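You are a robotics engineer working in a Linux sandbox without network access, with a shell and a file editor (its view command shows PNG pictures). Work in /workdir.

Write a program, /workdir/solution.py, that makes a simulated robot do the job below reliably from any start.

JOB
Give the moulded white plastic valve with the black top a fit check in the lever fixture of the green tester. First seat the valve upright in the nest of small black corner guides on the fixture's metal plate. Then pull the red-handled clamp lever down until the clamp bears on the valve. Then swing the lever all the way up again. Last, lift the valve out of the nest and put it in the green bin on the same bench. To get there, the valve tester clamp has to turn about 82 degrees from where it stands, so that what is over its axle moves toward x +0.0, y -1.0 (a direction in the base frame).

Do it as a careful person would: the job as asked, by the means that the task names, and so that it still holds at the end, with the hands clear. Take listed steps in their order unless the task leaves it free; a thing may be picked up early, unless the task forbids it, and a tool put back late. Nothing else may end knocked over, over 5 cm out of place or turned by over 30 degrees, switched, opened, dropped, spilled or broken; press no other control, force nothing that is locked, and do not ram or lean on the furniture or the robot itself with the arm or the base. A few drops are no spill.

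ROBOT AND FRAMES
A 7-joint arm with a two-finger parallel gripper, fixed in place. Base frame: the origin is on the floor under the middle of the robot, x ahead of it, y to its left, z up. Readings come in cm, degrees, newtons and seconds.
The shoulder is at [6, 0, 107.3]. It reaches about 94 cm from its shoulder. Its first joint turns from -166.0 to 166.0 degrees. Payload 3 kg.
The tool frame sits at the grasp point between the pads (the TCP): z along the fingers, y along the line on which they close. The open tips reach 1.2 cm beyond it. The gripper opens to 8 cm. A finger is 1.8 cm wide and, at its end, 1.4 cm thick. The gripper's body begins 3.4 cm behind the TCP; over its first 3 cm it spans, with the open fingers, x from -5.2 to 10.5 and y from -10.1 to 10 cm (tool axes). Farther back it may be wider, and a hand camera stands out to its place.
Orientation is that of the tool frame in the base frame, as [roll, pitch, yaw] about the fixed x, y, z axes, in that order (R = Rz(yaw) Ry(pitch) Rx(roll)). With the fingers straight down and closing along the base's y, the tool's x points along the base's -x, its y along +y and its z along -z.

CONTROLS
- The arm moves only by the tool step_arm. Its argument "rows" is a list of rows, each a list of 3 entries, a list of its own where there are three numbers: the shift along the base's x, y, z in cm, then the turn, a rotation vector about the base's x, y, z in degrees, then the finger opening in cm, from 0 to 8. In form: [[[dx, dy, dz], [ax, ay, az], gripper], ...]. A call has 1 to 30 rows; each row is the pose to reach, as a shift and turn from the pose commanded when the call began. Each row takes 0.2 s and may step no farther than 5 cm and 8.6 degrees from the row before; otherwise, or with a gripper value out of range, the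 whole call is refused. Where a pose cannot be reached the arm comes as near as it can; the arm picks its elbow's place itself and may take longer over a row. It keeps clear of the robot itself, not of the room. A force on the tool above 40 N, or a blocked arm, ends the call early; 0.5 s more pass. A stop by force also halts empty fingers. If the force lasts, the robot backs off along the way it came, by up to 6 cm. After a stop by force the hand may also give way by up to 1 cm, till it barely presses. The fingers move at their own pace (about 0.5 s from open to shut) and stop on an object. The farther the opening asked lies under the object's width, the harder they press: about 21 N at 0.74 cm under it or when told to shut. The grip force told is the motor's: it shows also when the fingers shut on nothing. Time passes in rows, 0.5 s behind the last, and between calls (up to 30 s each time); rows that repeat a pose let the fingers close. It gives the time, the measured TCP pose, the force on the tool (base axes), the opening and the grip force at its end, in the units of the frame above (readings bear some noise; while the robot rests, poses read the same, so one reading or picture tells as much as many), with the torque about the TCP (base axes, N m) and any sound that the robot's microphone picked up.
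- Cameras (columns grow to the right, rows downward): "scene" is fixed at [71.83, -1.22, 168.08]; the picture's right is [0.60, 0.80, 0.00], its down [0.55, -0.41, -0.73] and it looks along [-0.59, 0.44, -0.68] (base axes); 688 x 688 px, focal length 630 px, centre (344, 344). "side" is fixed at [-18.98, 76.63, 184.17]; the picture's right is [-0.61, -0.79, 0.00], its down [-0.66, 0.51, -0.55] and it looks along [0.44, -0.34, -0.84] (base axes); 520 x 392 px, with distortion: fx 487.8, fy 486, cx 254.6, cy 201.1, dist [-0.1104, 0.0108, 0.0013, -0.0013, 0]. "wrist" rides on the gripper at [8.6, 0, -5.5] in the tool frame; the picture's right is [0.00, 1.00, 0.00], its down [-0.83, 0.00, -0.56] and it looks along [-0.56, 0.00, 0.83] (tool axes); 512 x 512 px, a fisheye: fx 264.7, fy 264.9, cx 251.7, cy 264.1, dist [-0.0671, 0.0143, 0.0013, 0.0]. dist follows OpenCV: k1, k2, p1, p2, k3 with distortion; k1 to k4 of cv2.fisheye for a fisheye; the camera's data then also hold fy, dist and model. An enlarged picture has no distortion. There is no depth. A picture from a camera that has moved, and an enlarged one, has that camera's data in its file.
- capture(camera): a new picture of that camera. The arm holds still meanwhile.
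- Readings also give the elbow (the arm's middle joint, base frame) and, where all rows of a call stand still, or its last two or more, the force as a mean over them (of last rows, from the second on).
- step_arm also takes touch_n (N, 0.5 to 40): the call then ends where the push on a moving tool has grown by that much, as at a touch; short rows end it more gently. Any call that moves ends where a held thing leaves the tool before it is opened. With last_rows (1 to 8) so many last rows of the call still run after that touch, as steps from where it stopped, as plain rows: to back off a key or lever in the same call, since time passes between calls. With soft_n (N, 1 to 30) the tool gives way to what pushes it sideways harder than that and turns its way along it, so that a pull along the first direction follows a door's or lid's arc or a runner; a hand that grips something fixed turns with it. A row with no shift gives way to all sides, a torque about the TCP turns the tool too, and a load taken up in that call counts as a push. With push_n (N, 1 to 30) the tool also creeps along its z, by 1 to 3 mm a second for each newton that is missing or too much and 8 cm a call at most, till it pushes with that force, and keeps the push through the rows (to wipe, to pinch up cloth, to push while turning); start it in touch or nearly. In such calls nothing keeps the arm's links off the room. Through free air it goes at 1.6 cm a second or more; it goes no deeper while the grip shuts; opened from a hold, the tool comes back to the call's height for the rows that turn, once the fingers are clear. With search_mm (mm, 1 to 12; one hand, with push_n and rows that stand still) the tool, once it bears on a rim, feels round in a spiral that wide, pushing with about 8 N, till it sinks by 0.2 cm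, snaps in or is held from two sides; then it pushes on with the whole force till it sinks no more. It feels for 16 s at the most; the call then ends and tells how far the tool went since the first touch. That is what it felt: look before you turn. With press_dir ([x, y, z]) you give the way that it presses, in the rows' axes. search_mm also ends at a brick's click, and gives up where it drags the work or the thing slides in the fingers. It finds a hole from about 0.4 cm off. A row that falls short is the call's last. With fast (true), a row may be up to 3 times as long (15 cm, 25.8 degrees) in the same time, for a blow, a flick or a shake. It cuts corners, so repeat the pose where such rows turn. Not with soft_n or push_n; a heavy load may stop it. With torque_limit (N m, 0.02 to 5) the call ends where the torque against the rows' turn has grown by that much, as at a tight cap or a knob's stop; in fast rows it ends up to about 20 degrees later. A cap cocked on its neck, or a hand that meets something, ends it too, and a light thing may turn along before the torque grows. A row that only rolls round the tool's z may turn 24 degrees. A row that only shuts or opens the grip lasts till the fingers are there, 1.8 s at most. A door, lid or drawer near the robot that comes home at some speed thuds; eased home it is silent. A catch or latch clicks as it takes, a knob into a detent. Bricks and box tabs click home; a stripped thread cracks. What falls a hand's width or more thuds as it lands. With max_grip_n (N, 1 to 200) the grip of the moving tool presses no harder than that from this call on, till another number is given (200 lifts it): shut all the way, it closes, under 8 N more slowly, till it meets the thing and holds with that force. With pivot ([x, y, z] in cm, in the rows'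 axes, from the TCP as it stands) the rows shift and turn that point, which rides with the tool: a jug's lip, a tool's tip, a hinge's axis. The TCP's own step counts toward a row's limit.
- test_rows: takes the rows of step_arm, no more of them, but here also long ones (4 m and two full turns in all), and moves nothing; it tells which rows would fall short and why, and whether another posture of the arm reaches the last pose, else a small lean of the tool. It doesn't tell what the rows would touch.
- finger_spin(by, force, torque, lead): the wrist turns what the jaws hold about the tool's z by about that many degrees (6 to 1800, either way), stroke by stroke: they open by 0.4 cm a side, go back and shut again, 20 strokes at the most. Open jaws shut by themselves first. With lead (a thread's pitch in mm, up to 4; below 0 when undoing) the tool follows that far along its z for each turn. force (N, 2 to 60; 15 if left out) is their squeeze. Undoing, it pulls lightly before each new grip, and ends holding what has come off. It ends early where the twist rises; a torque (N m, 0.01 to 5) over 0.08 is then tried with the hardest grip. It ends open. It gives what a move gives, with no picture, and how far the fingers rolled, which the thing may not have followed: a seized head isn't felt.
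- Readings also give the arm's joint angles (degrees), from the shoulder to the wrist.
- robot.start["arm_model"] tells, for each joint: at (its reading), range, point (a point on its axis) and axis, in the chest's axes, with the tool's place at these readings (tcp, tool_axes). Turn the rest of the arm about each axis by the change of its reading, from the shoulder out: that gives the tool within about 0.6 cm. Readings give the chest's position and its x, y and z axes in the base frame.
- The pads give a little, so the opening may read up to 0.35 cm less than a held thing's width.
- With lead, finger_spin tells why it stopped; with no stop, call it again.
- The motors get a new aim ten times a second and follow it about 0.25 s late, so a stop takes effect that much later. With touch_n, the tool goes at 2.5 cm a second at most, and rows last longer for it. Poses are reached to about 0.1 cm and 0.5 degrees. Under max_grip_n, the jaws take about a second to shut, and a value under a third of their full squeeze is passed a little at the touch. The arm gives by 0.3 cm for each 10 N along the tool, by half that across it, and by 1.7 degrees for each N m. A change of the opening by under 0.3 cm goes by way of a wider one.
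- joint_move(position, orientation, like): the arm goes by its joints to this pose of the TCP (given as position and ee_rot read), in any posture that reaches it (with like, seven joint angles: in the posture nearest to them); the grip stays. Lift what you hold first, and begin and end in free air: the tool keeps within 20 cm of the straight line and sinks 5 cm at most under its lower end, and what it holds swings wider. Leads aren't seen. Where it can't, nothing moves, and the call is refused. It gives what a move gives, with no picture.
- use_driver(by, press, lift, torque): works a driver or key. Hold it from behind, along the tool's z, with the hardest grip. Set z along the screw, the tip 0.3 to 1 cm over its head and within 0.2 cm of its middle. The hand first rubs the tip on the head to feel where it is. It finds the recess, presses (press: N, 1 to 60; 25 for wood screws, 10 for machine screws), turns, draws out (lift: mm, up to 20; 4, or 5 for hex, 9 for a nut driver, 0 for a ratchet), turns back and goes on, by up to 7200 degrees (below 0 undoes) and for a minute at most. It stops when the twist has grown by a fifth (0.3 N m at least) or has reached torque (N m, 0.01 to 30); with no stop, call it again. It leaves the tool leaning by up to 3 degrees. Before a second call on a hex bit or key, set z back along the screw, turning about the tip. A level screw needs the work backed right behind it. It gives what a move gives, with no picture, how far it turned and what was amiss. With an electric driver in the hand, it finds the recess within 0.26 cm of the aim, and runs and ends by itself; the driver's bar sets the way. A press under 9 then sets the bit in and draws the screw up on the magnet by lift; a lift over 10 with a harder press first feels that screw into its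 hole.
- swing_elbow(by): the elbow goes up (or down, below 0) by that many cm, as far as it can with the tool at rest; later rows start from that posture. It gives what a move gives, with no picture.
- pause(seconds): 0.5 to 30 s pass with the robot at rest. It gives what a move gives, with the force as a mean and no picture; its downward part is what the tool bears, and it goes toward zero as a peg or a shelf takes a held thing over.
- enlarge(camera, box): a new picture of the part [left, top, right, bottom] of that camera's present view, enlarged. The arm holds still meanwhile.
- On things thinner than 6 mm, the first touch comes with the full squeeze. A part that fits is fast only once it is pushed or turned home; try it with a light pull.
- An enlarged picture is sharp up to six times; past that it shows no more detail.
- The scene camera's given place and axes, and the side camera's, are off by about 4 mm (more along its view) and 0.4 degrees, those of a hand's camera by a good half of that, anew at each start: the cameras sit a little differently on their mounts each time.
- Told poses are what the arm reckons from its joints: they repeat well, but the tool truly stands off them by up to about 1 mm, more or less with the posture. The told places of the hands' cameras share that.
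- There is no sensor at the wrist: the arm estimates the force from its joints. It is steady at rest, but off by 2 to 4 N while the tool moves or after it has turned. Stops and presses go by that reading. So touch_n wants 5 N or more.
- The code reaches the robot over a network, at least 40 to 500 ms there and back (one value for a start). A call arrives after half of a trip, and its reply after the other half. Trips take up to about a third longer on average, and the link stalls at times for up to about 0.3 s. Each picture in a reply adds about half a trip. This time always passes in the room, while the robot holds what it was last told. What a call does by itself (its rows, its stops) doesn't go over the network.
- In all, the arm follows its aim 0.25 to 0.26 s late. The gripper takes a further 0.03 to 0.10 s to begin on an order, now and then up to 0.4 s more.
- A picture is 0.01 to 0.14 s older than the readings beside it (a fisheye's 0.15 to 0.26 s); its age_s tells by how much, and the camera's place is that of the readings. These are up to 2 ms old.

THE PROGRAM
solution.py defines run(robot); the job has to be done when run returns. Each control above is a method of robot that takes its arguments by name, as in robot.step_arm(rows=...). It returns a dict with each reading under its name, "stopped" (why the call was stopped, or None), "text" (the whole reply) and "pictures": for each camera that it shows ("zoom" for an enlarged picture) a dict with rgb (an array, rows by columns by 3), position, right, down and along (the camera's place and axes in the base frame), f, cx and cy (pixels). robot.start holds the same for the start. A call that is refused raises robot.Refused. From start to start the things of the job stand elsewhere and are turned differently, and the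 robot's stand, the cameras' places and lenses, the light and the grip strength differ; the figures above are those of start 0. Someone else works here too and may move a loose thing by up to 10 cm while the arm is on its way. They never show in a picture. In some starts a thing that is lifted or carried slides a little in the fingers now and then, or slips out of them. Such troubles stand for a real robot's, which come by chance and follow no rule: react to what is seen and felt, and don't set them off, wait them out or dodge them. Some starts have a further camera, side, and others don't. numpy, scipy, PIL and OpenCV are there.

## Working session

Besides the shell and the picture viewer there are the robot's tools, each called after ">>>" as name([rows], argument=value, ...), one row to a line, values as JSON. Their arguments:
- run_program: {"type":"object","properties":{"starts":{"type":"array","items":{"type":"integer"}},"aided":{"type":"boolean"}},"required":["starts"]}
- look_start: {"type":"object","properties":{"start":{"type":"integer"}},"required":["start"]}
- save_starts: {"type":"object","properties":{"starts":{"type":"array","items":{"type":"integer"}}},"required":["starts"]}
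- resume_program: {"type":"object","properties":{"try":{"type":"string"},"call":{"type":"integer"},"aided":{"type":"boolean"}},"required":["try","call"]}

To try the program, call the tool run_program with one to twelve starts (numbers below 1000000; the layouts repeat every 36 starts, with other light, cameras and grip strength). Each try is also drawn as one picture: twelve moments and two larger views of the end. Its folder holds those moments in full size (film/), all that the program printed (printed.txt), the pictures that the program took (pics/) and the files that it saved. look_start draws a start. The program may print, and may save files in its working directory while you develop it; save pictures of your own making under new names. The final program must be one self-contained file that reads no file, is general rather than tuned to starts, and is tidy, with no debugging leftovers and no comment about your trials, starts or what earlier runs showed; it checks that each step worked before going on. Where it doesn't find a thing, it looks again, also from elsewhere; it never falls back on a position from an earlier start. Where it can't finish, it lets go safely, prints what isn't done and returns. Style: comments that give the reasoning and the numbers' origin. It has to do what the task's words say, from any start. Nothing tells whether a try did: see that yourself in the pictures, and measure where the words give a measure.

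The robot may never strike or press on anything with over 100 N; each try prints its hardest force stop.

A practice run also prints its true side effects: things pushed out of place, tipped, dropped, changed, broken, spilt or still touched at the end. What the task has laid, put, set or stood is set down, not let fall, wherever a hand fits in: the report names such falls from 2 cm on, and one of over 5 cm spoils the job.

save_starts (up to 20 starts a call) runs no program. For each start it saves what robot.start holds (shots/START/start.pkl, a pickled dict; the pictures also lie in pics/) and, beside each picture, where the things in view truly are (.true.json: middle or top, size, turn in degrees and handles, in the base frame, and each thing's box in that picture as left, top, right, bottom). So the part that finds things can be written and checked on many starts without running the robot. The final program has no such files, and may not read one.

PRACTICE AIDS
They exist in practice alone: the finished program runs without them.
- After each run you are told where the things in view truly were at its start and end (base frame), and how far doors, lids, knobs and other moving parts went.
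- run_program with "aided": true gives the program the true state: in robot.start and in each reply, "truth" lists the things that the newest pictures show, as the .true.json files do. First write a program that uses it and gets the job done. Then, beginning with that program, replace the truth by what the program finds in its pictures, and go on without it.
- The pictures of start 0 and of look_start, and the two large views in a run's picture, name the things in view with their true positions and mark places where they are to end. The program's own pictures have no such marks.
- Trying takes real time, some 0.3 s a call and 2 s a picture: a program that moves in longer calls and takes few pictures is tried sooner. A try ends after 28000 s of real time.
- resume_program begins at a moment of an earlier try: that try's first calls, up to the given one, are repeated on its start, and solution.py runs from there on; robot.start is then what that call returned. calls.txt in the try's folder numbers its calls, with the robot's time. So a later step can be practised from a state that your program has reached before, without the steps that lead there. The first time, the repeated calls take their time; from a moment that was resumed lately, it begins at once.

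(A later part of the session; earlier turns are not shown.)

>>> run_program(starts=[68,74,75,76,77,78,80,81,82,83,84,85], aided=true)

```text
start 68: the program ran to its end; ended at 190 s after 100 calls; force stops 0; side effects: none; picture: runs/032_start68/film.png
truly, at the start (base frame, cm): solenoid valve middle [13.0, 31.2, 88.3], turned 165.0 degrees; valve tester nest top [20.0, 63.0, 87.0], turned 0.0 degrees; valve tester clamp middle [20.0, 69.5, 106.8], turned to 85.0 degrees (shut -3.0, open 85.0); parts bin middle [37.5, 38.1, 88.0], turned 4.0 degrees; valve tester air dial middle [44.5, 54.9, 95.0], turned to 0.0 degrees (shut 0.0, open 120.0); valve tester power switch middle [36.7, 54.9, 95.0], turned to 90.0 degrees (shut 0.0, open 90.0); valve tester start button middle [52.3, 55.4, 95.0], slid to -0.0 (shut 0.0, open 0.4)
truly, at the end (base frame, cm): solenoid valve middle [36.7, 38.8, 88.6], turned -56.0 degrees; valve tester nest top [20.0, 63.0, 87.0], turned 0.0 degrees; valve tester clamp middle [20.0, 69.5, 106.8], turned to 85.0 degrees (shut -3.0, open 85.0); parts bin middle [37.5, 38.1, 88.0], turned 4.0 degrees; valve tester power switch middle [36.7, 54.9, 95.0], turned to 90.0 degrees (shut 0.0, open 90.0); valve tester air dial middle [44.5, 54.9, 95.0], turned to 0.0 degrees (shut 0.0, open 120.0); hose cuff middle [14.4, 38.0, 87.7], turned 90.0 degrees; valve tester start button middle [52.3, 55.4, 95.0], slid to -0.0 (shut 0.0, open 0.4); valve tester right sealing cup middle [27.0, 63.0, 88.7], slid to -0.0 (shut 0.0, open 2.6); valve tester left sealing cup middle [13.0, 63.0, 88.7], slid to -0.0 (shut 0.0, open 2.6)
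truly, parts that move: valve tester clamp turns from -3 (shut) to 85 (open) degrees: 85 at the start, -0.7 to 85 on the way, 85 at the end; valve tester air dial turns from 0 (shut) to 120 (open) degrees: 0 at the start, 0 to 0 on the way, 0 at the end; valve tester power switch turns from 0 (shut) to 90 (open) degrees: 90 at the start, 90 to 90 on the way, 90 at the end; valve tester start button slides from 0 (shut) to 4 (open) mm: -0 at the start, -0 to -0 on the way, -0 at the end; valve tester right sealing cup slides from 0 (shut) to 26 (open) mm: -0 at the start, -0 to -0 on the way, -0 at the end; valve tester left sealing cup slides from 0 (shut) to 26 (open) mm: -0 at the start, -0 to -0 on the way, -0 at the end; valve bench top drawer slides from 0 (shut) to 382 (open) mm: 0 at the start, 0 to 0 on the way, 0 at the end; valve bench middle drawer slides from 0 (shut) to 382 (open) mm: 0 at the start, 0 to 0 on the way, 0 at the end
  111 SHORT [ 88.  -3. -13. 140.  14.  21. -27.]  [0.  0.3 0.7]

start 74: the program ran to its end; ended at 164 s after 92 calls; force stops 0; side effects: none; picture: runs/032_start74/film.png
truly, at the start (base frame, cm): solenoid valve middle [43.4, 21.1, 88.3], turned -126.0 degrees; valve tester nest top [58.7, 37.5, 87.0], turned -45.0 degrees; valve tester clamp middle [63.3, 42.0, 106.8], turned to 85.0 degrees (shut -3.0, open 85.0); parts bin middle [49.8, 9.2, 88.0], turned 150.0 degrees; valve tester power switch middle [64.8, 19.9, 95.0], turned to 90.0 degrees (shut 0.0, open 90.0)
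truly, at the end (base frame, cm): solenoid valve middle [49.8, 9.0, 88.6], turned -91.0 degrees; valve tester nest top [58.7, 37.5, 87.0], turned -45.0 degrees; valve tester clamp middle [63.3, 42.0, 106.8], turned to 85.0 degrees (shut -3.0, open 85.0); parts bin middle [49.8, 9.2, 88.0], turned 150.0 degrees; valve tester power switch middle [64.8, 19.9, 95.0], turned to 90.0 degrees (shut 0.0, open 90.0); valve tester air dial middle [70.3, 14.4, 95.0], turned to 0.0 degrees (shut 0.0, open 120.0); valve tester start button middle [76.2, 9.3, 95.0], slid to -0.0 (shut 0.0, open 0.4); valve tester right sealing cup middle [63.6, 32.5, 88.7], slid to -0.0 (shut 0.0, open 2.6); hose cuff middle [28.6, 27.2, 87.7], turned 45.0 degrees; valve tester left sealing cup middle [53.8, 42.4, 88.7], slid to -0.0 (shut 0.0, open 2.6)
truly, parts that move: valve tester clamp turns from -3 (shut) to 85 (open) degrees: 85 at the start, -0.7 to 85 on the way, 85 at the end; valve tester power switch turns from 0 (shut) to 90 (open) degrees: 90 at the start, 90 to 90 on the way, 90 at the end; valve tester air dial turns from 0 (shut) to 120 (open) degrees: 0 at the start, 0 to 0 on the way, 0 at the end; valve tester start button slides from 0 (shut) to 4 (open) mm: -0 at the start, -0 to -0 on the way, -0 at the end; valve tester right sealing cup slides from 0 (shut) to 26 (open) mm: -0 at the start, -0 to -0 on the way, -0 at the end; valve tester left sealing cup slides from 0 (shut) to 26 (open) mm: -0 at the start, -0 to -0 on the way, -0 at the end; valve bench top drawer slides from 0 (shut) to 382 (open) mm: 0 at the start, 0 to 0 on the way, 0 at the end; valve bench middle drawer slides from 0 (shut) to 382 (open) mm: 0 at the start, 0 to 0 on the way, 0 at the end

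start 75: the program ran to its end; ended at 235 s after 120 calls; force stops 0; side effects: none; picture: runs/032_start75/film.png
truly, at the start (base frame, cm): solenoid valve middle [7.4, 29.6, 88.3], turned 97.0 degrees; valve tester nest top [15.0, 63.0, 87.0], turned 0.0 degrees; valve tester clamp middle [15.0, 69.5, 106.8], turned to 85.0 degrees (shut -3.0, open 85.0); parts bin middle [56.9, 42.7, 88.0], turned -75.0 degrees; hose cuff middle [5.9, 38.0, 87.7], turned 90.0 degrees; valve tester left sealing cup middle [8.0, 63.0, 88.7], slid to -0.0 (shut 0.0, open 2.6)
truly, at the end (base frame, cm): solenoid valve middle [56.6, 42.6, 88.6], turned -75.0 degrees; valve tester nest top [15.0, 63.0, 87.0], turned 0.0 degrees; valve tester clamp middle [15.0, 69.5, 106.8], turned to 85.0 degrees (shut -3.0, open 85.0); parts bin middle [56.9, 42.7, 88.0], turned -75.0 degrees; valve tester start button middle [47.3, 55.4, 95.0], slid to -0.0 (shut 0.0, open 0.4); valve tester air dial middle [39.5, 54.9, 95.0], turned to 0.0 degrees (shut 0.0, open 120.0); valve tester power switch middle [31.7, 54.9, 95.0], turned to 90.0 degrees (shut 0.0, open 90.0); valve tester right sealing cup middle [22.0, 63.0, 88.7], slid to -0.0 (shut 0.0, open 2.6)
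truly, parts that move: valve tester clamp turns from -3 (shut) to 85 (open) degrees: 85 at the start, -0.7 to 85 on the way, 85 at the end; valve tester left sealing cup slides from 0 (shut) to 26 (open) mm: -0 at the start, -0 to -0 on the way, -0 at the end; valve tester power switch turns from 0 (shut) to 90 (open) degrees: 90 at the start, 90 to 90 on the way, 90 at the end; valve tester air dial turns from 0 (shut) to 120 (open) degrees: 0 at the start, 0 to 0 on the way, 0 at the end; valve tester right sealing cup slides from 0 (shut) to 26 (open) mm: -0 at the start, -0 to -0 on the way, -0 at the end; valve tester start button slides from 0 (shut) to 4 (open) mm: -0 at the start, -0 to -0 on the way, -0 at the end; valve bench top drawer slides from 0 (shut) to 382 (open) mm: 0 at the start, 0 to 0 on the way, 0 at the end; valve bench middle drawer slides from 0 (shut) to 382 (open) mm: 0 at the start, 0 to 0 on the way, 0 at the end
   23 grasp ('side -0 lean 28 at [0.  0.  1.5]', 99, 'skew', 0) 2
   45 STOP stopped in row 10: the held thing left the tool; the command [17.9 34.4 93.2]
   45 carry False 0.00 [  3.2 -28.8   6.2] ya [ 0.  -0.3 -2.2]
   45 carry False 0.00 [  3.2 -28.8   6.2] ya [ 0.  -0.3 -2.2]
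   45 carry False 0.00 [  3.2 -28.8   6.2] ya [ 0.  -0.3 -2.2]
   55 grasp ('side -0 lean 28 at [0.  0.  1.5]', 98, 'skew', 0) 2

start 76: the program ran to its end; ended at 190 s after 96 calls; force stops 0; side effects: none; picture: runs/032_start76/film.png
truly, at the start (base frame, cm): solenoid valve middle [33.2, 20.6, 88.3], turned -129.0 degrees; valve tester nest top [62.2, 26.9, 87.0], turned -45.0 degrees; valve tester clamp middle [66.8, 31.4, 106.8], turned to 85.0 degrees (shut -3.0, open 85.0); parts bin middle [49.6, 3.0, 88.0], turned -95.0 degrees; hose cuff middle [38.6, 15.1, 87.7], turned 45.0 degrees
truly, at the end (base frame, cm): solenoid valve middle [49.4, 3.1, 88.6], turned -75.0 degrees; valve tester nest top [62.2, 26.9, 87.0], turned -45.0 degrees; valve tester clamp middle [66.8, 31.4, 106.8], turned to 85.0 degrees (shut -3.0, open 85.0); parts bin middle [49.6, 3.0, 88.0], turned -95.0 degrees; valve tester power switch middle [68.3, 9.3, 95.0], turned to 90.0 degrees (shut 0.0, open 90.0); valve tester air dial middle [73.8, 3.8, 95.0], turned to 0.0 degrees (shut 0.0, open 120.0); hose cuff middle [38.6, 15.1, 87.7], turned 45.0 degrees; valve tester start button middle [79.7, -1.4, 95.0], slid to -0.0 (shut 0.0, open 0.4); valve tester right sealing cup middle [67.2, 21.9, 88.7], slid to -0.0 (shut 0.0, open 2.6); valve tester left sealing cup middle [57.3, 31.8, 88.7], slid to -0.0 (shut 0.0, open 2.6)
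truly, parts that move: valve tester clamp turns from -3 (shut) to 85 (open) degrees: 85 at the start, -0.7 to 85 on the way, 85 at the end; valve tester power switch turns from 0 (shut) to 90 (open) degrees: 90 at the start, 90 to 90 on the way, 90 at the end; valve tester air dial turns from 0 (shut) to 120 (open) degrees: 0 at the start, 0 to 0 on the way, 0 at the end; valve tester right sealing cup slides from 0 (shut) to 26 (open) mm: -0 at the start, -0 to -0 on the way, -0 at the end; valve tester start button slides from 0 (shut) to 4 (open) mm: -0 at the start, -0 to -0 on the way, -0 at the end; valve tester left sealing cup slides from 0 (shut) to 26 (open) mm: -0 at the start, -0 to -0 on the way, -0 at the end; valve bench top drawer slides from 0 (shut) to 382 (open) mm: 0 at the start, 0 to 0 on the way, 0 at the end; solder station heat knob turns from 0 (shut) to 270 (open) degrees: 0 at the start, 0 to 0 on the way, 0 at the end

start 77: the program ran to its end; ended at 174 s after 102 calls; force stops 0; side effects: none; picture: runs/032_start77/film.png
truly, at the start (base frame, cm): solenoid valve middle [39.3, 17.0, 88.3], turned 119.0 degrees; valve tester nest top [73.0, 20.0, 87.0], turned -90.0 degrees; valve tester clamp middle [79.5, 20.0, 106.8], turned to 85.0 degrees (shut -3.0, open 85.0); parts bin middle [50.0, -8.4, 88.0], turned 85.0 degrees; valve tester power switch middle [64.9, 3.3, 95.0], turned to 90.0 degrees (shut 0.0, open 90.0)
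truly, at the end (base frame, cm): solenoid valve middle [49.8, -8.4, 88.6], turned 84.0 degrees; valve tester nest top [73.0, 20.0, 87.0], turned -90.0 degrees; valve tester clamp middle [79.5, 20.0, 106.8], turned to 85.0 degrees (shut -3.0, open 85.0); parts bin middle [50.0, -8.4, 88.0], turned 85.0 degrees; valve tester start button middle [65.4, -12.3, 95.0], slid to -0.0 (shut 0.0, open 0.4); valve tester air dial middle [64.9, -4.5, 95.0], turned to 0.0 degrees (shut 0.0, open 120.0); valve tester power switch middle [64.9, 3.3, 95.0], turned to 90.0 degrees (shut 0.0, open 90.0); valve tester right sealing cup middle [73.0, 13.0, 88.7], slid to -0.0 (shut 0.0, open 2.6)
truly, parts that move: valve tester clamp turns from -3 (shut) to 85 (open) degrees: 85 at the start, -0.7 to 85 on the way, 85 at the end; valve tester power switch turns from 0 (shut) to 90 (open) degrees: 90 at the start, 90 to 90 on the way, 90 at the end; valve tester air dial turns from 0 (shut) to 120 (open) degrees: 0 at the start, 0 to 0 on the way, 0 at the end; valve tester start button slides from 0 (shut) to 4 (open) mm: -0 at the start, -0 to -0 on the way, -0 at the end; valve tester right sealing cup slides from 0 (shut) to 26 (open) mm: -0 at the start, -0 to -0 on the way, -0 at the end; valve tester left sealing cup slides from 0 (shut) to 26 (open) mm: -0 at the start, -0 to -0 on the way, -0 at the end; valve bench top drawer slides from 0 (shut) to 382 (open) mm: 0 at the start, 0 to 0 on the way, 0 at the end; valve bench middle drawer slides from 0 (shut) to 382 (open) mm: 0 at the start, 0 to 0 on the way, 0 at the end

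start 78: the program ran to its end; ended at 230 s after 128 calls; force stops 0; side effects: none; picture: runs/032_start78/film.png
truly, at the start (base frame, cm): solenoid valve middle [28.9, 36.8, 88.3], turned -102.0 degrees; valve tester nest top [20.0, 63.0, 87.0], turned 0.0 degrees; valve tester clamp middle [20.0, 69.5, 106.8], turned to 85.0 degrees (shut -3.0, open 85.0); parts bin middle [57.0, 39.8, 88.0], turned 26.0 degrees; parts bin middle [14.7, 88.5, 149.2], turned -1.0 degrees
truly, at the end (base frame, cm): solenoid valve middle [57.2, 39.7, 88.6], turned 126.0 degrees; valve tester nest top [20.0, 63.0, 87.0], turned 0.0 degrees; valve tester clamp middle [20.0, 69.5, 106.8], turned to 85.0 degrees (shut -3.0, open 85.0); parts bin middle [57.0, 39.8, 88.0], turned 26.0 degrees; valve tester start button middle [52.3, 55.4, 95.0], slid to -0.0 (shut 0.0, open 0.4); valve tester air dial middle [44.5, 54.9, 95.0], turned to 0.0 degrees (shut 0.0, open 120.0); valve tester power switch middle [36.7, 54.9, 95.0], turned to 90.0 degrees (shut 0.0, open 90.0)
truly, parts that move: valve tester clamp turns from -3 (shut) to 85 (open) degrees: 85 at the start, -0.7 to 85 on the way, 85 at the end; valve tester power switch turns from 0 (shut) to 90 (open) degrees: 90 at the start, 90 to 90 on the way, 90 at the end; valve tester air dial turns from 0 (shut) to 120 (open) degrees: 0 at the start, 0 to 0 on the way, 0 at the end; valve tester left sealing cup slides from 0 (shut) to 26 (open) mm: -0 at the start, -0 to -0 on the way, -0 at the end; valve tester start button slides from 0 (shut) to 4 (open) mm: -0 at the start, -0 to -0 on the way, -0 at the end; valve tester right sealing cup slides from 0 (shut) to 26 (open) mm: -0 at the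 start, -0 to -0 on the way, -0 at the end; valve bench top drawer slides from 0 (shut) to 382 (open) mm: 0 at the start, 0 to 0 on the way, 0 at the end; valve bench middle drawer slides from 0 (shut) to 382 (open) mm: 0 at the start, 0 to 0 on the way, 0 at the end
   97 SHORT [ 80.  -2.  -5. 139.  16.  22. -29.]  [-0.   0.3  0.8]
  151 pick False 5.98 [ 75.  10.   1. 117.   6.  40. -20.] 0.00
  156 grasp ('side 180 lean 14 at [0.  0.  1.5]', 5, 'skew', 15) 54
  176 STOP stopped in row 10: the held thing left the tool; the command [20.3 52.9 94.8]
  176 carry False 0.00 [  0.1 -10.2   7.8] ya [0.3 0.  1.9]
  176 carry False 0.00 [  0.1 -10.2   7.8] ya [0.3 0.  1.9]
  176 carry False 0.00 [  0.1 -10.2   7.8] ya [0.3 0.  1.9]

start 80: the program ran to its end; ended at 183 s after 105 calls; force stops 0; side effects: none; picture: runs/032_start80/film.png
truly, at the start (base frame, cm): solenoid valve middle [32.8, 30.6, 88.3], turned -148.0 degrees; valve tester nest top [25.0, 63.0, 87.0], turned 0.0 degrees; valve tester clamp middle [25.0, 69.5, 106.8], turned to 85.0 degrees (shut -3.0, open 85.0); parts bin middle [56.4, 41.1, 88.0], turned 43.0 degrees; solder station heat knob middle [-29.8, 59.1, 87.8], turned to 0.0 degrees (shut 0.0, open 270.0); solder station middle [-25.0, 67.2, 91.8], turned 0.0 degrees; cable offcut middle [-31.0, 41.0, 85.4]; cable offcut middle [-31.0, 34.1, 85.4]
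truly, at the end (base frame, cm): solenoid valve middle [56.6, 40.9, 88.6], turned 142.0 degrees; valve tester nest top [25.0, 63.0, 87.0], turned 0.0 degrees; valve tester clamp middle [25.0, 69.5, 106.8], turned to 85.0 degrees (shut -3.0, open 85.0); parts bin middle [56.4, 41.1, 88.0], turned 43.0 degrees; valve tester start button middle [57.3, 55.4, 95.0], slid to -0.0 (shut 0.0, open 0.4); valve tester air dial middle [49.5, 54.9, 95.0], turned to 0.0 degrees (shut 0.0, open 120.0); valve tester power switch middle [41.7, 54.9, 95.0], turned to 90.0 degrees (shut 0.0, open 90.0)
truly, parts that move: valve tester clamp turns from -3 (shut) to 85 (open) degrees: 85 at the start, -0.7 to 85 on the way, 85 at the end; solder station heat knob turns from 0 (shut) to 270 (open) degrees: 0 at the start, 0 to 0 on the way, 0 at the end; valve tester left sealing cup slides from 0 (shut) to 26 (open) mm: -0 at the start, -0 to -0 on the way, -0 at the end; valve tester power switch turns from 0 (shut) to 90 (open) degrees: 90 at the start, 90 to 90 on the way, 90 at the end; valve tester right sealing cup slides from 0 (shut) to 26 (open) mm: -0 at the start, -0 to -0 on the way, -0 at the end; valve tester air dial turns from 0 (shut) to 120 (open) degrees: 0 at the start, 0 to 0 on the way, 0 at the end; valve tester start button slides from 0 (shut) to 4 (open) mm: -0 at the start, -0 to -0 on the way, -0 at the end; valve bench top drawer slides from 0 (shut) to 382 (open) mm: 0 at the start, 0 to 0 on the way, 0 at the end

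start 81: the program ran to its end; ended at 214 s after 100 calls; force stops 0; side effects: none; picture: runs/032_start81/film.png
truly, at the start (base frame, cm): solenoid valve middle [41.8, -9.2, 88.3], turned 119.0 degrees; valve tester nest top [63.0, -20.0, 87.0], turned -90.0 degrees; valve tester clamp middle [69.5, -20.0, 106.8], turned to 85.0 degrees (shut -3.0, open 85.0); parts bin middle [32.8, -54.6, 88.0], turned 177.0 degrees; hose cuff middle [32.2, -6.0, 87.7], turned 0.0 degrees; valve tester power switch middle [54.9, -36.7, 95.0], turned to 90.0 degrees (shut 0.0, open 90.0)
truly, at the end (base frame, cm): solenoid valve middle [32.7, -54.2, 88.6], turned 57.0 degrees; valve tester nest top [63.0, -20.0, 87.0], turned -90.0 degrees; valve tester clamp middle [69.5, -20.0, 106.8], turned to 85.0 degrees (shut -3.0, open 85.0); parts bin middle [32.8, -54.6, 88.0], turned 178.0 degrees; valve tester start button middle [55.4, -52.3, 95.0], slid to -0.0 (shut 0.0, open 0.4); valve tester air dial middle [54.9, -44.5, 95.0], turned to 0.0 degrees (shut 0.0, open 120.0); valve tester power switch middle [54.9, -36.7, 95.0], turned to 90.0 degrees (shut 0.0, open 90.0); valve tester right sealing cup middle [63.0, -27.0, 88.7], slid to -0.0 (shut 0.0, open 2.6)
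truly, parts that move: valve tester clamp turns from -3 (shut) to 85 (open) degrees: 85 at the start, -0.7 to 85 on the way, 85 at the end; valve tester power switch turns from 0 (shut) to 90 (open) degrees: 90 at the start, 90 to 90 on the way, 90 at the end; valve tester air dial turns from 0 (shut) to 120 (open) degrees: 0 at the start, 0 to 0 on the way, 0 at the end; valve tester right sealing cup slides from 0 (shut) to 26 (open) mm: -0 at the start, -0 to -0 on the way, -0 at the end; valve tester start button slides from 0 (shut) to 4 (open) mm: -0 at the start, -0 to -0 on the way, -0 at the end; valve tester left sealing cup slides from 0 (shut) to 26 (open) mm: -0 at the start, -0 to -0 on the way, -0 at the end; valve bench top drawer slides from 0 (shut) to 382 (open) mm: 0 at the start, 0 to 0 on the way, 0 at the end; valve bench middle drawer slides from 0 (shut) to 382 (open) mm: 0 at the start, 0 to 0 on the way, 0 at the end

start 82: the program ran to its end; ended at 284 s after 298 calls; force stops 0; side effects: none; picture: runs/032_start82/film.png
truly, at the start (base frame, cm): solenoid valve middle [15.7, 40.0, 88.3], turned -112.0 degrees; valve tester nest top [20.0, 68.0, 87.0], turned 0.0 degrees; valve tester clamp middle [20.0, 74.5, 106.8], turned to 85.0 degrees (shut -3.0, open 85.0); parts bin middle [56.9, 44.7, 88.0], turned -170.0 degrees; hose cuff middle [2.9, 43.0, 87.7], turned 90.0 degrees
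truly, at the end (base frame, cm): solenoid valve middle [57.1, 44.9, 88.6], turned -49.0 degrees; valve tester nest top [20.0, 68.0, 87.0], turned 0.0 degrees; valve tester clamp middle [20.0, 74.5, 106.8], turned to 85.0 degrees (shut -3.0, open 85.0); parts bin middle [56.9, 44.7, 88.0], turned -170.0 degrees; valve tester start button middle [52.3, 60.4, 95.0], slid to -0.0 (shut 0.0, open 0.4); valve tester air dial middle [44.5, 59.9, 95.0], turned to 0.0 degrees (shut 0.0, open 120.0); valve tester power switch middle [36.7, 59.9, 95.0], turned to 90.0 degrees (shut 0.0, open 90.0); valve tester right sealing cup middle [27.0, 68.0, 88.7], slid to -0.0 (shut 0.0, open 2.6)
truly, parts that move: valve tester clamp turns from -3 (shut) to 85 (open) degrees: 85 at the start, -0.7 to 85 on the way, 85 at the end; valve tester power switch turns from 0 (shut) to 90 (open) degrees: 90 at the start, 90 to 90 on the way, 90 at the end; valve tester air dial turns from 0 (shut) to 120 (open) degrees: 0 at the start, 0 to 0 on the way, 0 at the end; valve tester right sealing cup slides from 0 (shut) to 26 (open) mm: -0 at the start, -0 to -0 on the way, -0 at the end; valve tester left sealing cup slides from 0 (shut) to 26 (open) mm: -0 at the start, -0 to -0 on the way, -0 at the end; valve tester start button slides from 0 (shut) to 4 (open) mm: -0 at the start, -0 to -0 on the way, -0 at the end; valve bench top drawer slides from 0 (shut) to 382 (open) mm: 0 at the start, 0 to 0 on the way, 0 at the end; valve bench middle drawer slides from 0 (shut) to 382 (open) mm: 0 at the start, 0 to 0 on the way, 0 at the end
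  135 SHORT [ 164.   42. -104.  128.   52.   66.  -57.]  [-3.3 17.3 -6.6]
  135 pick False 5.98 [ 164.   42. -104.  128.   52.   66.  -57.] 0.00
  135 grasp ('side 180 lean 28 at [0.  0.  1.5]', 14, 'skew', 0) 54
  137 SHORT [ 164.   42. -104.  128.   52.   66.  -57.]  [-3.2 15.7 -7.2]
  137 pick False 5.98 [ 164.   42. -104.  128.   52.   66.  -57.] 0.00
  137 grasp ('side 180 lean 28 at [0.  0.  1.5]', -1, 'skew', 15) 54
  139 SHORT [ 164.   42. -104.  128.   52.   66.  -57.]  [-4.1 15.7 -7.2]
  139 pick False 5.98 [ 164.   42. -104.  128.   52.   66.  -57.] 0.00
  139 grasp ('side 180 lean 28 at [0.  0.  1.5]', -16, 'skew', 30) 54
  141 SHORT [ 164.   42. -104.  128.   52.   66.  -57.]  [-4.9 16.  -7.2]
  141 pick False 5.98 [ 164.   42. -104.  128.   52.   66.  -57.] 0.00
  141 grasp ('side 180 lean 44 at [0.  0.  1.5]', 14, 'skew', 0) 192
  144 SHORT [ 164.   42. -104.  128.   52.   66.  -57.]  [-3.2 14.1 -8.4]
  144 pick False 5.98 [ 164.   42. -104.  128.   52.   66.  -57.] 0.00
  144 grasp ('side -0 lean -48 at [0.  0.  1.5]', 194, 'skew', 0) 192
  167 carry False 3.20 [-0.1 -1.1  7.3] yaw 9 [0.6 1.7 0.4]
  167 carry False 3.20 [-0.1 -1.1  7.3] yaw 9 [0.6 1.7 0.4]
  167 carry False 3.20 [-0.1 -1.1  7.3] yaw 9 [0.6 1.7 0.4]
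  174 grasp ('side -0 lean -48 at [0.  0.  1.5]', 193, 'skew', 0) 192
  242 STOP stopped in row 10: the held thing left the tool; the command [38.8 46.1 93.2]
  242 carry False 0.00 [ 18.9 -21.8   6.2] ya [ 0.9  0.6 -0.9]
  242 carry False 0.00 [ 18.9 -21.8   6.2] ya [ 0.9  0.6 -0.9]
  242 carry False 0.00 [ 18.9 -21.8   6.2] ya [ 0.9  0.6 -0.9]

start 83: the program ran to its end; ended at 209 s after 104 calls; force stops 0; side effects: none; picture: runs/032_start83/film.png
truly, at the start (base frame, cm): solenoid valve middle [28.7, 32.9, 88.3], turned 174.0 degrees; valve tester nest top [20.0, 68.0, 87.0], turned 0.0 degrees; valve tester clamp middle [20.0, 74.5, 106.8], turned to 85.0 degrees (shut -3.0, open 85.0); parts bin middle [53.0, 42.2, 88.0], turned -72.0 degrees
truly, at the end (base frame, cm): solenoid valve middle [52.5, 42.1, 88.6], turned 129.0 degrees; valve tester nest top [20.0, 68.0, 87.0], turned 0.0 degrees; valve tester clamp middle [20.0, 74.5, 106.8], turned to 85.0 degrees (shut -3.0, open 85.0); parts bin middle [53.0, 42.2, 88.0], turned -72.0 degrees; valve tester start button middle [52.3, 60.4, 95.0], slid to -0.0 (shut 0.0, open 0.4); valve tester air dial middle [44.5, 59.9, 95.0], turned to 0.0 degrees (shut 0.0, open 120.0); valve tester power switch middle [36.7, 59.9, 95.0], turned to 90.0 degrees (shut 0.0, open 90.0); valve tester right sealing cup middle [27.0, 68.0, 88.7], slid to -0.0 (shut 0.0, open 2.6)
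truly, parts that move: valve tester clamp turns from -3 (shut) to 85 (open) degrees: 85 at the start, -0.7 to 85 on the way, 85 at the end; valve tester power switch turns from 0 (shut) to 90 (open) degrees: 90 at the start, 90 to 90 on the way, 90 at the end; valve tester air dial turns from 0 (shut) to 120 (open) degrees: 0 at the start, 0 to 0 on the way, 0 at the end; valve tester start button slides from 0 (shut) to 4 (open) mm: -0 at the start, -0 to -0 on the way, -0 at the end; valve tester right sealing cup slides from 0 (shut) to 26 (open) mm: -0 at the start, -0 to -0 on the way, -0 at the end; valve tester left sealing cup slides from 0 (shut) to 26 (open) mm: -0 at the start, -0 to -0 on the way, -0 at the end; valve bench top drawer slides from 0 (shut) to 382 (open) mm: 0 at the start, 0 to 0 on the way, 0 at the end; valve bench middle drawer slides from 0 (shut) to 382 (open) mm: 0 at the start, 0 to 0 on the way, 0 at the end
  108 SHORT [ 81.   6.  -4. 129.  14.  24. -25.]  [-0.   0.4  0.8]

start 84: the program ran to its end; ended at 216 s after 103 calls; force stops 0; side effects: none; picture: runs/032_start84/film.png
truly, at the start (base frame, cm): solenoid valve middle [22.2, 32.3, 88.3], turned -160.0 degrees; valve tester nest top [15.0, 63.0, 87.0], turned 0.0 degrees; valve tester clamp middle [15.0, 69.5, 106.8], turned to 85.0 degrees (shut -3.0, open 85.0); parts bin middle [57.8, 41.7, 88.0], turned 120.0 degrees; valve tester left sealing cup middle [8.0, 63.0, 88.7], slid to -0.0 (shut 0.0, open 2.6); valve tester power switch middle [31.7, 54.9, 95.0], turned to 90.0 degrees (shut 0.0, open 90.0); hose cuff middle [9.7, 38.0, 87.7], turned 90.0 degrees; valve tester right sealing cup middle [22.0, 63.0, 88.7], slid to -0.0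 (shut 0.0, open 2.6); parts bin middle [9.7, 88.5, 149.2], turned -1.0 degrees; water strainer middle [28.4, 82.2, 148.5], turned -3.0 degrees
truly, at the end (base frame, cm): solenoid valve middle [58.1, 41.5, 88.6], turned 120.0 degrees; valve tester nest top [15.0, 63.0, 87.0], turned 0.0 degrees; valve tester clamp middle [15.0, 69.5, 106.8], turned to 85.0 degrees (shut -3.0, open 85.0); parts bin middle [57.8, 41.7, 88.0], turned 120.0 degrees; valve tester start button middle [47.3, 55.4, 95.0], slid to -0.0 (shut 0.0, open 0.4); valve tester air dial middle [39.5, 54.9, 95.0], turned to 0.0 degrees (shut 0.0, open 120.0); valve tester power switch middle [31.7, 54.9, 95.0], turned to 90.0 degrees (shut 0.0, open 90.0)
truly, parts that move: valve tester clamp turns from -3 (shut) to 85 (open) degrees: 85 at the start, -0.7 to 85 on the way, 85 at the end; valve tester left sealing cup slides from 0 (shut) to 26 (open) mm: -0 at the start, -0 to -0 on the way, -0 at the end; valve tester power switch turns from 0 (shut) to 90 (open) degrees: 90 at the start, 90 to 90 on the way, 90 at the end; valve tester right sealing cup slides from 0 (shut) to 26 (open) mm: -0 at the start, -0 to -0 on the way, -0 at the end; valve tester air dial turns from 0 (shut) to 120 (open) degrees: 0 at the start, 0 to 0 on the way, 0 at the end; valve tester start button slides from 0 (shut) to 4 (open) mm: -0 at the start, -0 to -0 on the way, -0 at the end; valve bench top drawer slides from 0 (shut) to 382 (open) mm: 0 at the start, 0 to 0 on the way, 0 at the end; valve bench middle drawer slides from 0 (shut) to 382 (open) mm: 0 at the start, 0 to 0 on the way, 0 at the end

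start 85: the program ran to its end; ended at 209 s after 109 calls; force stops 0; side effects: none; picture: runs/032_start85/film.png
truly, at the start (base frame, cm): solenoid valve middle [0.5, 32.4, 88.3], turned 87.0 degrees; valve tester nest top [15.0, 63.0, 87.0], turned 0.0 degrees; valve tester clamp middle [15.0, 69.5, 106.8], turned to 85.0 degrees (shut -3.0, open 85.0); parts bin middle [32.4, 38.1, 88.0], turned -12.0 degrees; valve tester power switch middle [31.7, 54.9, 95.0], turned to 90.0 degrees (shut 0.0, open 90.0); hose cuff middle [6.3, 38.0, 87.7], turned 90.0 degrees
truly, at the end (base frame, cm): solenoid valve middle [32.3, 37.8, 88.6], turned 167.0 degrees; valve tester nest top [15.0, 63.0, 87.0], turned 0.0 degrees; valve tester clamp middle [15.0, 69.5, 106.8], turned to 85.0 degrees (shut -3.0, open 85.0); parts bin middle [32.4, 38.1, 88.0], turned -12.0 degrees; valve tester power switch middle [31.7, 54.9, 95.0], turned to 90.0 degrees (shut 0.0, open 90.0); valve tester air dial middle [39.5, 54.9, 95.0], turned to 0.0 degrees (shut 0.0, open 120.0); hose cuff middle [6.3, 38.0, 87.7], turned 90.0 degrees; valve tester start button middle [47.3, 55.4, 95.0], slid to -0.0 (shut 0.0, open 0.4); valve tester right sealing cup middle [22.0, 63.0, 88.7], slid to -0.0 (shut 0.0, open 2.6); valve tester left sealing cup middle [8.0, 63.0, 88.7], slid to -0.0 (shut 0.0, open 2.6)
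truly, parts that move: valve tester clamp turns from -3 (shut) to 85 (open) degrees: 85 at the start, -0.7 to 85 on the way, 85 at the end; valve tester power switch turns from 0 (shut) to 90 (open) degrees: 90 at the start, 90 to 90 on the way, 90 at the end; valve tester air dial turns from 0 (shut) to 120 (open) degrees: 0 at the start, 0 to 0 on the way, 0 at the end; valve tester start button slides from 0 (shut) to 4 (open) mm: -0 at the start, -0 to -0 on the way, -0 at the end; valve tester right sealing cup slides from 0 (shut) to 26 (open) mm: -0 at the start, -0 to -0 on the way, -0 at the end; valve tester left sealing cup slides from 0 (shut) to 26 (open) mm: -0 at the start, -0 to -0 on the way, -0 at the end; valve bench top drawer slides from 0 (shut) to 382 (open) mm: 0 at the start, 0 to 0 on the way, 0 at the end; solder station heat knob turns from 0 (shut) to 270 (open) degrees: 0 at the start, 0 to 0 on the way, 0 at the end
   43 STOP stopped in row 10: the held thing left the tool; the command [ 0.  44.5 93.7]
   43 carry False 0.00 [-14.9 -18.7   6.7] ya [-0.7 -2.  -1.7]
   43 carry False 0.00 [-14.9 -18.7   6.7] ya [-0.7 -2.  -1.7]
   43 carry False 0.00 [-14.9 -18.7   6.7] ya [-0.7 -2.  -1.7]
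   81 held [0.74, 0.86] fit [0.1 0.1 1.1] side 180 lean 17 a true [0.3 0.1 1.4] 0 tcp [-0.  -0.5  8. ] yaw ADOPTED
```

```bash
cd /workdir && grep -v "  arc" runs/032_start82/trace.txt | cut -c1-170 | uniq -c | head -120
```

```text
      1    11 joints [110. -13. -41. 112.  -8.  78. -19.]
      1    11 nest [0.68] err [-0.1 -0.2] 0
      1    16 nest [0.67] err [-0.1 -0.2] 0
      1    22 joints [111. -14. -42. 112.  -9.  78. -19.]
      1    22 loose [0.88, 0.88, 0.99, 0.99] bin [ 36.5 -23.3  -2. ] yaw -172 tilt 0 err [-0.4 -0. ] -2 cuff [-17.7 -24.9] 
      1    22 valve [0.84, 0.83] [ -4.3 -28.    1.3] yaw -112 tilt 0 err [-0.  -0.2] -0
      1    22 grasp ('side 180 lean 14 at [0.  0.  1.5]', 81, 'skew', 0) 2
      1    29 valve [0.79, 0.79] [ -4.2 -27.8   1.3] yaw -113 tilt 0 err [ 0.1 -0. ] -0
      1    37 pick True 3.20 [135. -22. -66. 154. -10.  35. -80.] 0.00
      1    40 held [0.84, 0.89] fit [ 0.2 -0.1  1.6] side 180 lean 18 a true [ 0.2 -0.   1.6] 1 tcp [ -3.6 -16.5   6.9]  
      1    44 held [0.85, 0.86] fit [0.3 0.1 1.5] side 180 lean 15 a true [0.3 0.  1.6] 0 tcp [-1.  -4.9  7.8] yaw 
      1    48 held [0.84, 0.75] fit [1.  0.  0.7] side 180 lean 8 at true [ 0.3 -0.1  1.5] 0 tcp [-0.  -0.5  8. ] yaw 
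      1    53 carry True 3.20 [0.  0.1 4.9] yaw -90  [ 0.3 -0.8  0.1]
      1    58 valve [0.81, 0.81] [0.  0.2 3.3] yaw -178 tilt 0 err [-0. -0.] 3
      1    58 seated True
      1    64 lever 85.00 85.00
      1    91 swing True -0.91 [-1.2 -0.9  8.6] 2.18 [138.  20. -61. 130.  53.  27. -53.]
      1   112 swing True 85.72 [ -0.4  -1.3 -19.1] 2.19 [125.  34. -60.  88.  48.  50. -38.]
      1   115 lever 85.75 85.00
      1   120 valve [0.81, 0.81] [0.  0.1 3.3] yaw -178 tilt 0 err [ 0. -0.] 3
      1   120 seated True
      1   128 joints [101.  26. -72.  92.  25.  80. -64.]
      1   128 loose [0.95, 0.96, 0.96, 0.96] bin [ 36.9 -23.5  -2. ] yaw -170 tilt 0 err [-0.  -0.2] 0 cuff [-17.3 -25.1] 
      1   128 grasp ('side 180 lean 14 at [0.  0.  1.5]', 14, 'skew', 0) 54
      1   135 SHORT [ 164.   42. -104.  128.   52.   66.  -57.]  [-3.3 17.3 -6.6]
      1   135 pick False 5.98 [ 164.   42. -104.  128.   52.   66.  -57.] 0.00
      1   135 grasp ('side 180 lean 28 at [0.  0.  1.5]', 14, 'skew', 0) 54
      1   137 SHORT [ 164.   42. -104.  128.   52.   66.  -57.]  [-3.2 15.7 -7.2]
      1   137 pick False 5.98 [ 164.   42. -104.  128.   52.   66.  -57.] 0.00
      1   137 grasp ('side 180 lean 28 at [0.  0.  1.5]', -1, 'skew', 15) 54
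      1   139 SHORT [ 164.   42. -104.  128.   52.   66.  -57.]  [-4.1 15.7 -7.2]
      1   139 pick False 5.98 [ 164.   42. -104.  128.   52.   66.  -57.] 0.00
      1   139 grasp ('side 180 lean 28 at [0.  0.  1.5]', -16, 'skew', 30) 54
      1   141 SHORT [ 164.   42. -104.  128.   52.   66.  -57.]  [-4.9 16.  -7.2]
      1   141 pick False 5.98 [ 164.   42. -104.  128.   52.   66.  -57.] 0.00
      1   141 grasp False 54
      1   141 grasp ('side 180 lean 44 at [0.  0.  1.5]', 14, 'skew', 0) 192
      1   144 SHORT [ 164.   42. -104.  128.   52.   66.  -57.]  [-3.2 14.1 -8.4]
      1   144 pick False 5.98 [ 164.   42. -104.  128.   52.   66.  -57.] 0.00
      1   144 grasp False 54
      4   144   short row 1 (row 1: the arm would meet the robot's body; short by 17.1 cm and 38.0 degrees; another posture of the a
      1   144   short row 1, 4 (row 1: the arm would meet the robot's body; short by 17.1 cm and 38.0 degrees; another posture of th
      2   144   short row 1 (row 1: the arm would meet the robot's body; short by 16.4 cm and 38.0 degrees; another posture of the a
      1   144   short row 1, 5 (row 1: the arm would meet the robot's body; short by 16.4 cm and 38.0 degrees; another posture of th
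      1   144   short row 1 (row 1: the arm would meet the robot's body; short by 17.1 cm and 38.0 degrees; another posture of the a
      3   144   short row 1 (row 1: the arm would meet the robot's body; short by 16.4 cm and 38.0 degrees; another posture of the a
      6   144   short row 1 (row 1: the arm would meet the robot's body; short by 15.8 cm and 38.0 degrees; another posture of the a
      1   144 grasp ('side -0 lean -48 at [0.  0.  1.5]', 194, 'skew', 0) 192
      1   159 valve [0.83, 0.83] [-0.2  0.4  3.3] yaw -178 tilt 0 err [-0.2  0.3] 2
      1   167 pick True 3.20 [  50.   30.   24.  124.  -24.  -17. -179.] 0.00
      1   167   short row 1 (row 1: the arm would meet the robot's body; short by 0.3 cm and 3.0 degrees; another posture of the arm
      1   167   short row 2 (row 2: the arm would meet the robot's body; short by 5.3 cm and 48.0 degrees; another posture of the ar
      1   167   short row 2 (row 2: the arm would meet the robot's body; short by 2.3 cm and 27.0 degrees; another posture of the ar
      1   167   short row 2 (row 2: the arm would meet the robot's body; short by 3.3 cm and 20.0 degrees; another posture of the ar
      1   167   short row 1 (row 1: the arm would meet the robot's body; short by 0.4 cm and 2.0 degrees; another posture of the arm
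      1   167   short row 2 (row 2: the arm would meet the robot's body; short by 4.2 cm and 29.0 degrees; another posture of the ar
      1   167 carry False 3.20 [-0.1 -1.1  7.3] yaw 9 [0.6 1.7 0.4]
      1   167   short row 1 (row 1: the arm would meet the robot's body; short by 0.3 cm and 3.0 degrees; another posture of the arm
      1   167   short row 2 (row 2: the arm would meet the robot's body; short by 5.3 cm and 48.0 degrees; another posture of the ar
      1   167   short row 2 (row 2: the arm would meet the robot's body; short by 2.3 cm and 27.0 degrees; another posture of the ar
      1   167   short row 2 (row 2: the arm would meet the robot's body; short by 3.3 cm and 20.0 degrees; another posture of the ar
      1   167   short row 1 (row 1: the arm would meet the robot's body; short by 0.4 cm and 2.0 degrees; another posture of the arm
      1   167   short row 2 (row 2: the arm would meet the robot's body; short by 4.2 cm and 29.0 degrees; another posture of the ar
      1   167 carry False 3.20 [-0.1 -1.1  7.3] yaw 9 [0.6 1.7 0.4]
      1   167   short row 1 (row 1: the arm would meet the robot's body; short by 0.3 cm and 3.0 degrees; another posture of the arm
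      1   167   short row 2 (row 2: the arm would meet the robot's body; short by 5.3 cm and 48.0 degrees; another posture of the ar
      1   167   short row 2 (row 2: the arm would meet the robot's body; short by 2.3 cm and 27.0 degrees; another posture of the ar
      1   167   short row 2 (row 2: the arm would meet the robot's body; short by 3.3 cm and 20.0 degrees; another posture of the ar
      1   167   short row 1 (row 1: the arm would meet the robot's body; short by 0.4 cm and 2.0 degrees; another posture of the arm
      1   167   short row 2 (row 2: the arm would meet the robot's body; short by 4.2 cm and 29.0 degrees; another posture of the ar
      1   167 carry False 3.20 [-0.1 -1.1  7.3] yaw 9 [0.6 1.7 0.4]
      6   174   short row 4, 5, 6, 7, 8, 9, 10 (row 4: joint 7 at its end (1 is at the shoulder); short by 0.6 cm and 129.0 degrees;
      4   174   short row 5, 6, 7, 8, 9, 10, 11 (row 5: joint 7 at its end (1 is at the shoulder); short by 0.4 cm and 124.0 degrees
      2   174   short row 4, 5, 6, 7, 8, 9, 10 (row 4: joint 7 at its end (1 is at the shoulder); short by 0.6 cm and 129.0 degrees;
      1   174   short row 5, 6, 7, 8, 9, 10, 11 (row 5: joint 7 at its end (1 is at the shoulder); short by 0.4 cm and 124.0 degrees
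      2   174   short row 4, 5, 6, 7, 8, 9, 10 (row 4: joint 7 at its end (1 is at the shoulder); short by 0.6 cm and 129.0 degrees;
      1   174   short row 5, 6, 7, 8 (row 5: joint 7 at its end (1 is at the shoulder); short by 0.4 cm and 124.0 degrees; another p
      2   174   short row 5, 6, 7, 8, 9, 10, 11 (row 5: joint 7 at its end (1 is at the shoulder); short by 0.3 cm and 109.0 degrees
      1   174   short row 4, 5, 6, 7, 8, 9, 10 (row 4: joint 7 at its end (1 is at the shoulder); short by 0.6 cm and 129.0 degrees;
      1   174   short row 4, 5, 6, 7 (row 4: joint 7 at its end (1 is at the shoulder); short by 0.6 cm and 129.0 degrees; another p
      1   174   short row 5, 6, 7, 8, 9, 10, 11 (row 5: joint 7 at its end (1 is at the shoulder); short by 0.3 cm and 109.0 degrees
      1   174   short row 5, 6, 7, 8, 9 (row 5: joint 7 at its end (1 is at the shoulder); short by 0.3 cm and 109.0 degrees; anothe
      2   174   short row 5, 6, 7, 8, 9, 10, 11 (row 5: joint 7 at its end (1 is at the shoulder); short by 0.3 cm and 109.0 degrees
      5   174   short row 4, 5, 6, 7, 8, 9, 10 (row 4: joint 7 at its end (1 is at the shoulder); short by 0.7 cm and 129.0 degrees;
      1   174   short row 5, 6, 7, 8, 9, 10, 11 (row 5: joint 7 at its end (1 is at the shoulder); short by 0.3 cm and 109.0 degrees
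      1   174   short row 4, 5, 6, 7 (row 4: joint 7 at its end (1 is at the shoulder); short by 0.7 cm and 129.0 degrees; another p
      4   174   short row 5, 6, 7, 8, 9, 10, 11 (row 5: joint 7 at its end (1 is at the shoulder); short by 0.3 cm and 109.0 degrees
      2   174   short row 5, 6, 7, 8, 9, 10, 11 (row 5: joint 7 at its end (1 is at the shoulder); short by 0.2 cm and 113.0 degrees
      1   174   short row 5, 6, 7, 8, 9 (row 5: joint 7 at its end (1 is at the shoulder); short by 0.3 cm and 109.0 degrees; anothe
      4   174   short row 5, 6, 7, 8, 9, 10, 11 (row 5: joint 7 at its end (1 is at the shoulder); short by 0.2 cm and 113.0 degrees
      1   174 grasp False 54
      4   174   short row 4, 5, 6, 7, 8, 9 (row 4: joint 7 at its end (1 is at the shoulder); short by 0.6 cm and 129.0 degrees; ano
      1   174   short row 4, 5, 6, 7 (row 4: joint 7 at its end (1 is at the shoulder); short by 0.6 cm and 129.0 degrees; another p
      1   174   short row 4, 5, 6, 7, 8, 9 (row 4: joint 7 at its end (1 is at the shoulder); short by 0.6 cm and 129.0 degrees; ano
      2   174   short row 5, 6, 7, 8, 9, 10 (row 5: joint 7 at its end (1 is at the shoulder); short by 0.3 cm and 109.0 degrees; an
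      1   174   short row 5, 6, 7, 8, 9, 10 (row 5: joint 7 at its end (1 is at the shoulder); short by 0.4 cm and 124.0 degrees; an
      1   174   short row 5, 6, 7, 8, 9, 10 (row 5: joint 7 at its end (1 is at the shoulder); short by 0.3 cm and 109.0 degrees; an
      1   174   short row 5, 6, 7, 8, 9, 10 (row 5: joint 7 at its end (1 is at the shoulder); short by 0.4 cm and 124.0 degrees; an
      3   174   short row 5, 6, 7, 8, 9, 10 (row 5: joint 7 at its end (1 is at the shoulder); short by 0.3 cm and 109.0 degrees; an
      1   174   short row 4, 5, 6, 7, 8, 9 (row 4: joint 7 at its end (1 is at the shoulder); short by 0.6 cm and 129.0 degrees; ano
      3   174   short row 5, 6, 7, 8, 9, 10 (row 5: joint 7 at its end (1 is at the shoulder); short by 0.4 cm and 124.0 degrees; an
      1   174   short row 5, 6, 7, 8 (row 5: joint 7 at its end (1 is at the shoulder); short by 0.4 cm and 124.0 degrees; another p
      3   174   short row 4, 5, 6, 7, 8, 9 (row 4: joint 7 at its end (1 is at the shoulder); short by 0.6 cm and 129.0 degrees; ano
      1   174   short row 4, 5, 6, 7 (row 4: joint 7 at its end (1 is at the shoulder); short by 0.6 cm and 129.0 degrees; another p
      1   174   short row 4, 5, 6, 7, 8, 9 (row 4: joint 7 at its end (1 is at the shoulder); short by 0.6 cm and 129.0 degrees; ano
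      1   174   short row 4, 5, 6, 7, 8, 9 (row 4: joint 7 at its end (1 is at the shoulder); short by 0.7 cm and 129.0 degrees; ano
      2   174   short row 5, 6, 7, 8, 9, 10 (row 5: joint 7 at its end (1 is at the shoulder); short by 0.2 cm and 113.0 degrees; an
      1   174   short row 4, 5, 6, 7, 8, 9 (row 4: joint 7 at its end (1 is at the shoulder); short by 0.7 cm and 129.0 degrees; ano
      1   174   short row 5, 6, 7, 8, 9, 10 (row 5: joint 7 at its end (1 is at the shoulder); short by 0.2 cm and 113.0 degrees; an
      1   174   short row 4, 5, 6, 7, 8, 9 (row 4: joint 7 at its end (1 is at the shoulder); short by 0.7 cm and 129.0 degrees; ano
      1   174   short row 5, 6, 7, 8, 9, 10 (row 5: joint 7 at its end (1 is at the shoulder); short by 0.2 cm and 113.0 degrees; an
      1   174   short row 4, 5, 6, 7, 8, 9 (row 4: joint 7 at its end (1 is at the shoulder); short by 0.7 cm and 129.0 degrees; ano
      1   174   short row 5, 6, 7, 8, 9, 10 (row 5: joint 7 at its end (1 is at the shoulder); short by 0.2 cm and 113.0 degrees; an
      1   174   short row 4, 5, 6, 7 (row 4: joint 7 at its end (1 is at the shoulder); short by 0.7 cm and 129.0 degrees; another p
      1   174   short row 5, 6, 7, 8 (row 5: joint 7 at its end (1 is at the shoulder); short by 0.2 cm and 113.0 degrees; another p
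      1   174   short row 4, 5, 6, 7, 8, 9 (row 4: joint 7 at its end (1 is at the shoulder); short by 0.7 cm and 129.0 degrees; ano
      3   174   short row 5, 6, 7, 8, 9, 10 (row 5: joint 7 at its end (1 is at the shoulder); short by 0.3 cm and 109.0 degrees; an
      1   174   short row 5 (row 5: joint 7 at its end (1 is at the shoulder); short by 0.2 cm and 65.0 degrees; another posture of 
      1   174   short row 5, 6, 7, 8, 9, 10 (row 5: joint 7 at its end (1 is at the shoulder); short by 0.3 cm and 109.0 degrees; an
      1   174   short row 5, 8, 9, 10 (row 5: joint 7 at its end (1 is at the shoulder); short by 0.2 cm and 65.0 degrees; another p
```

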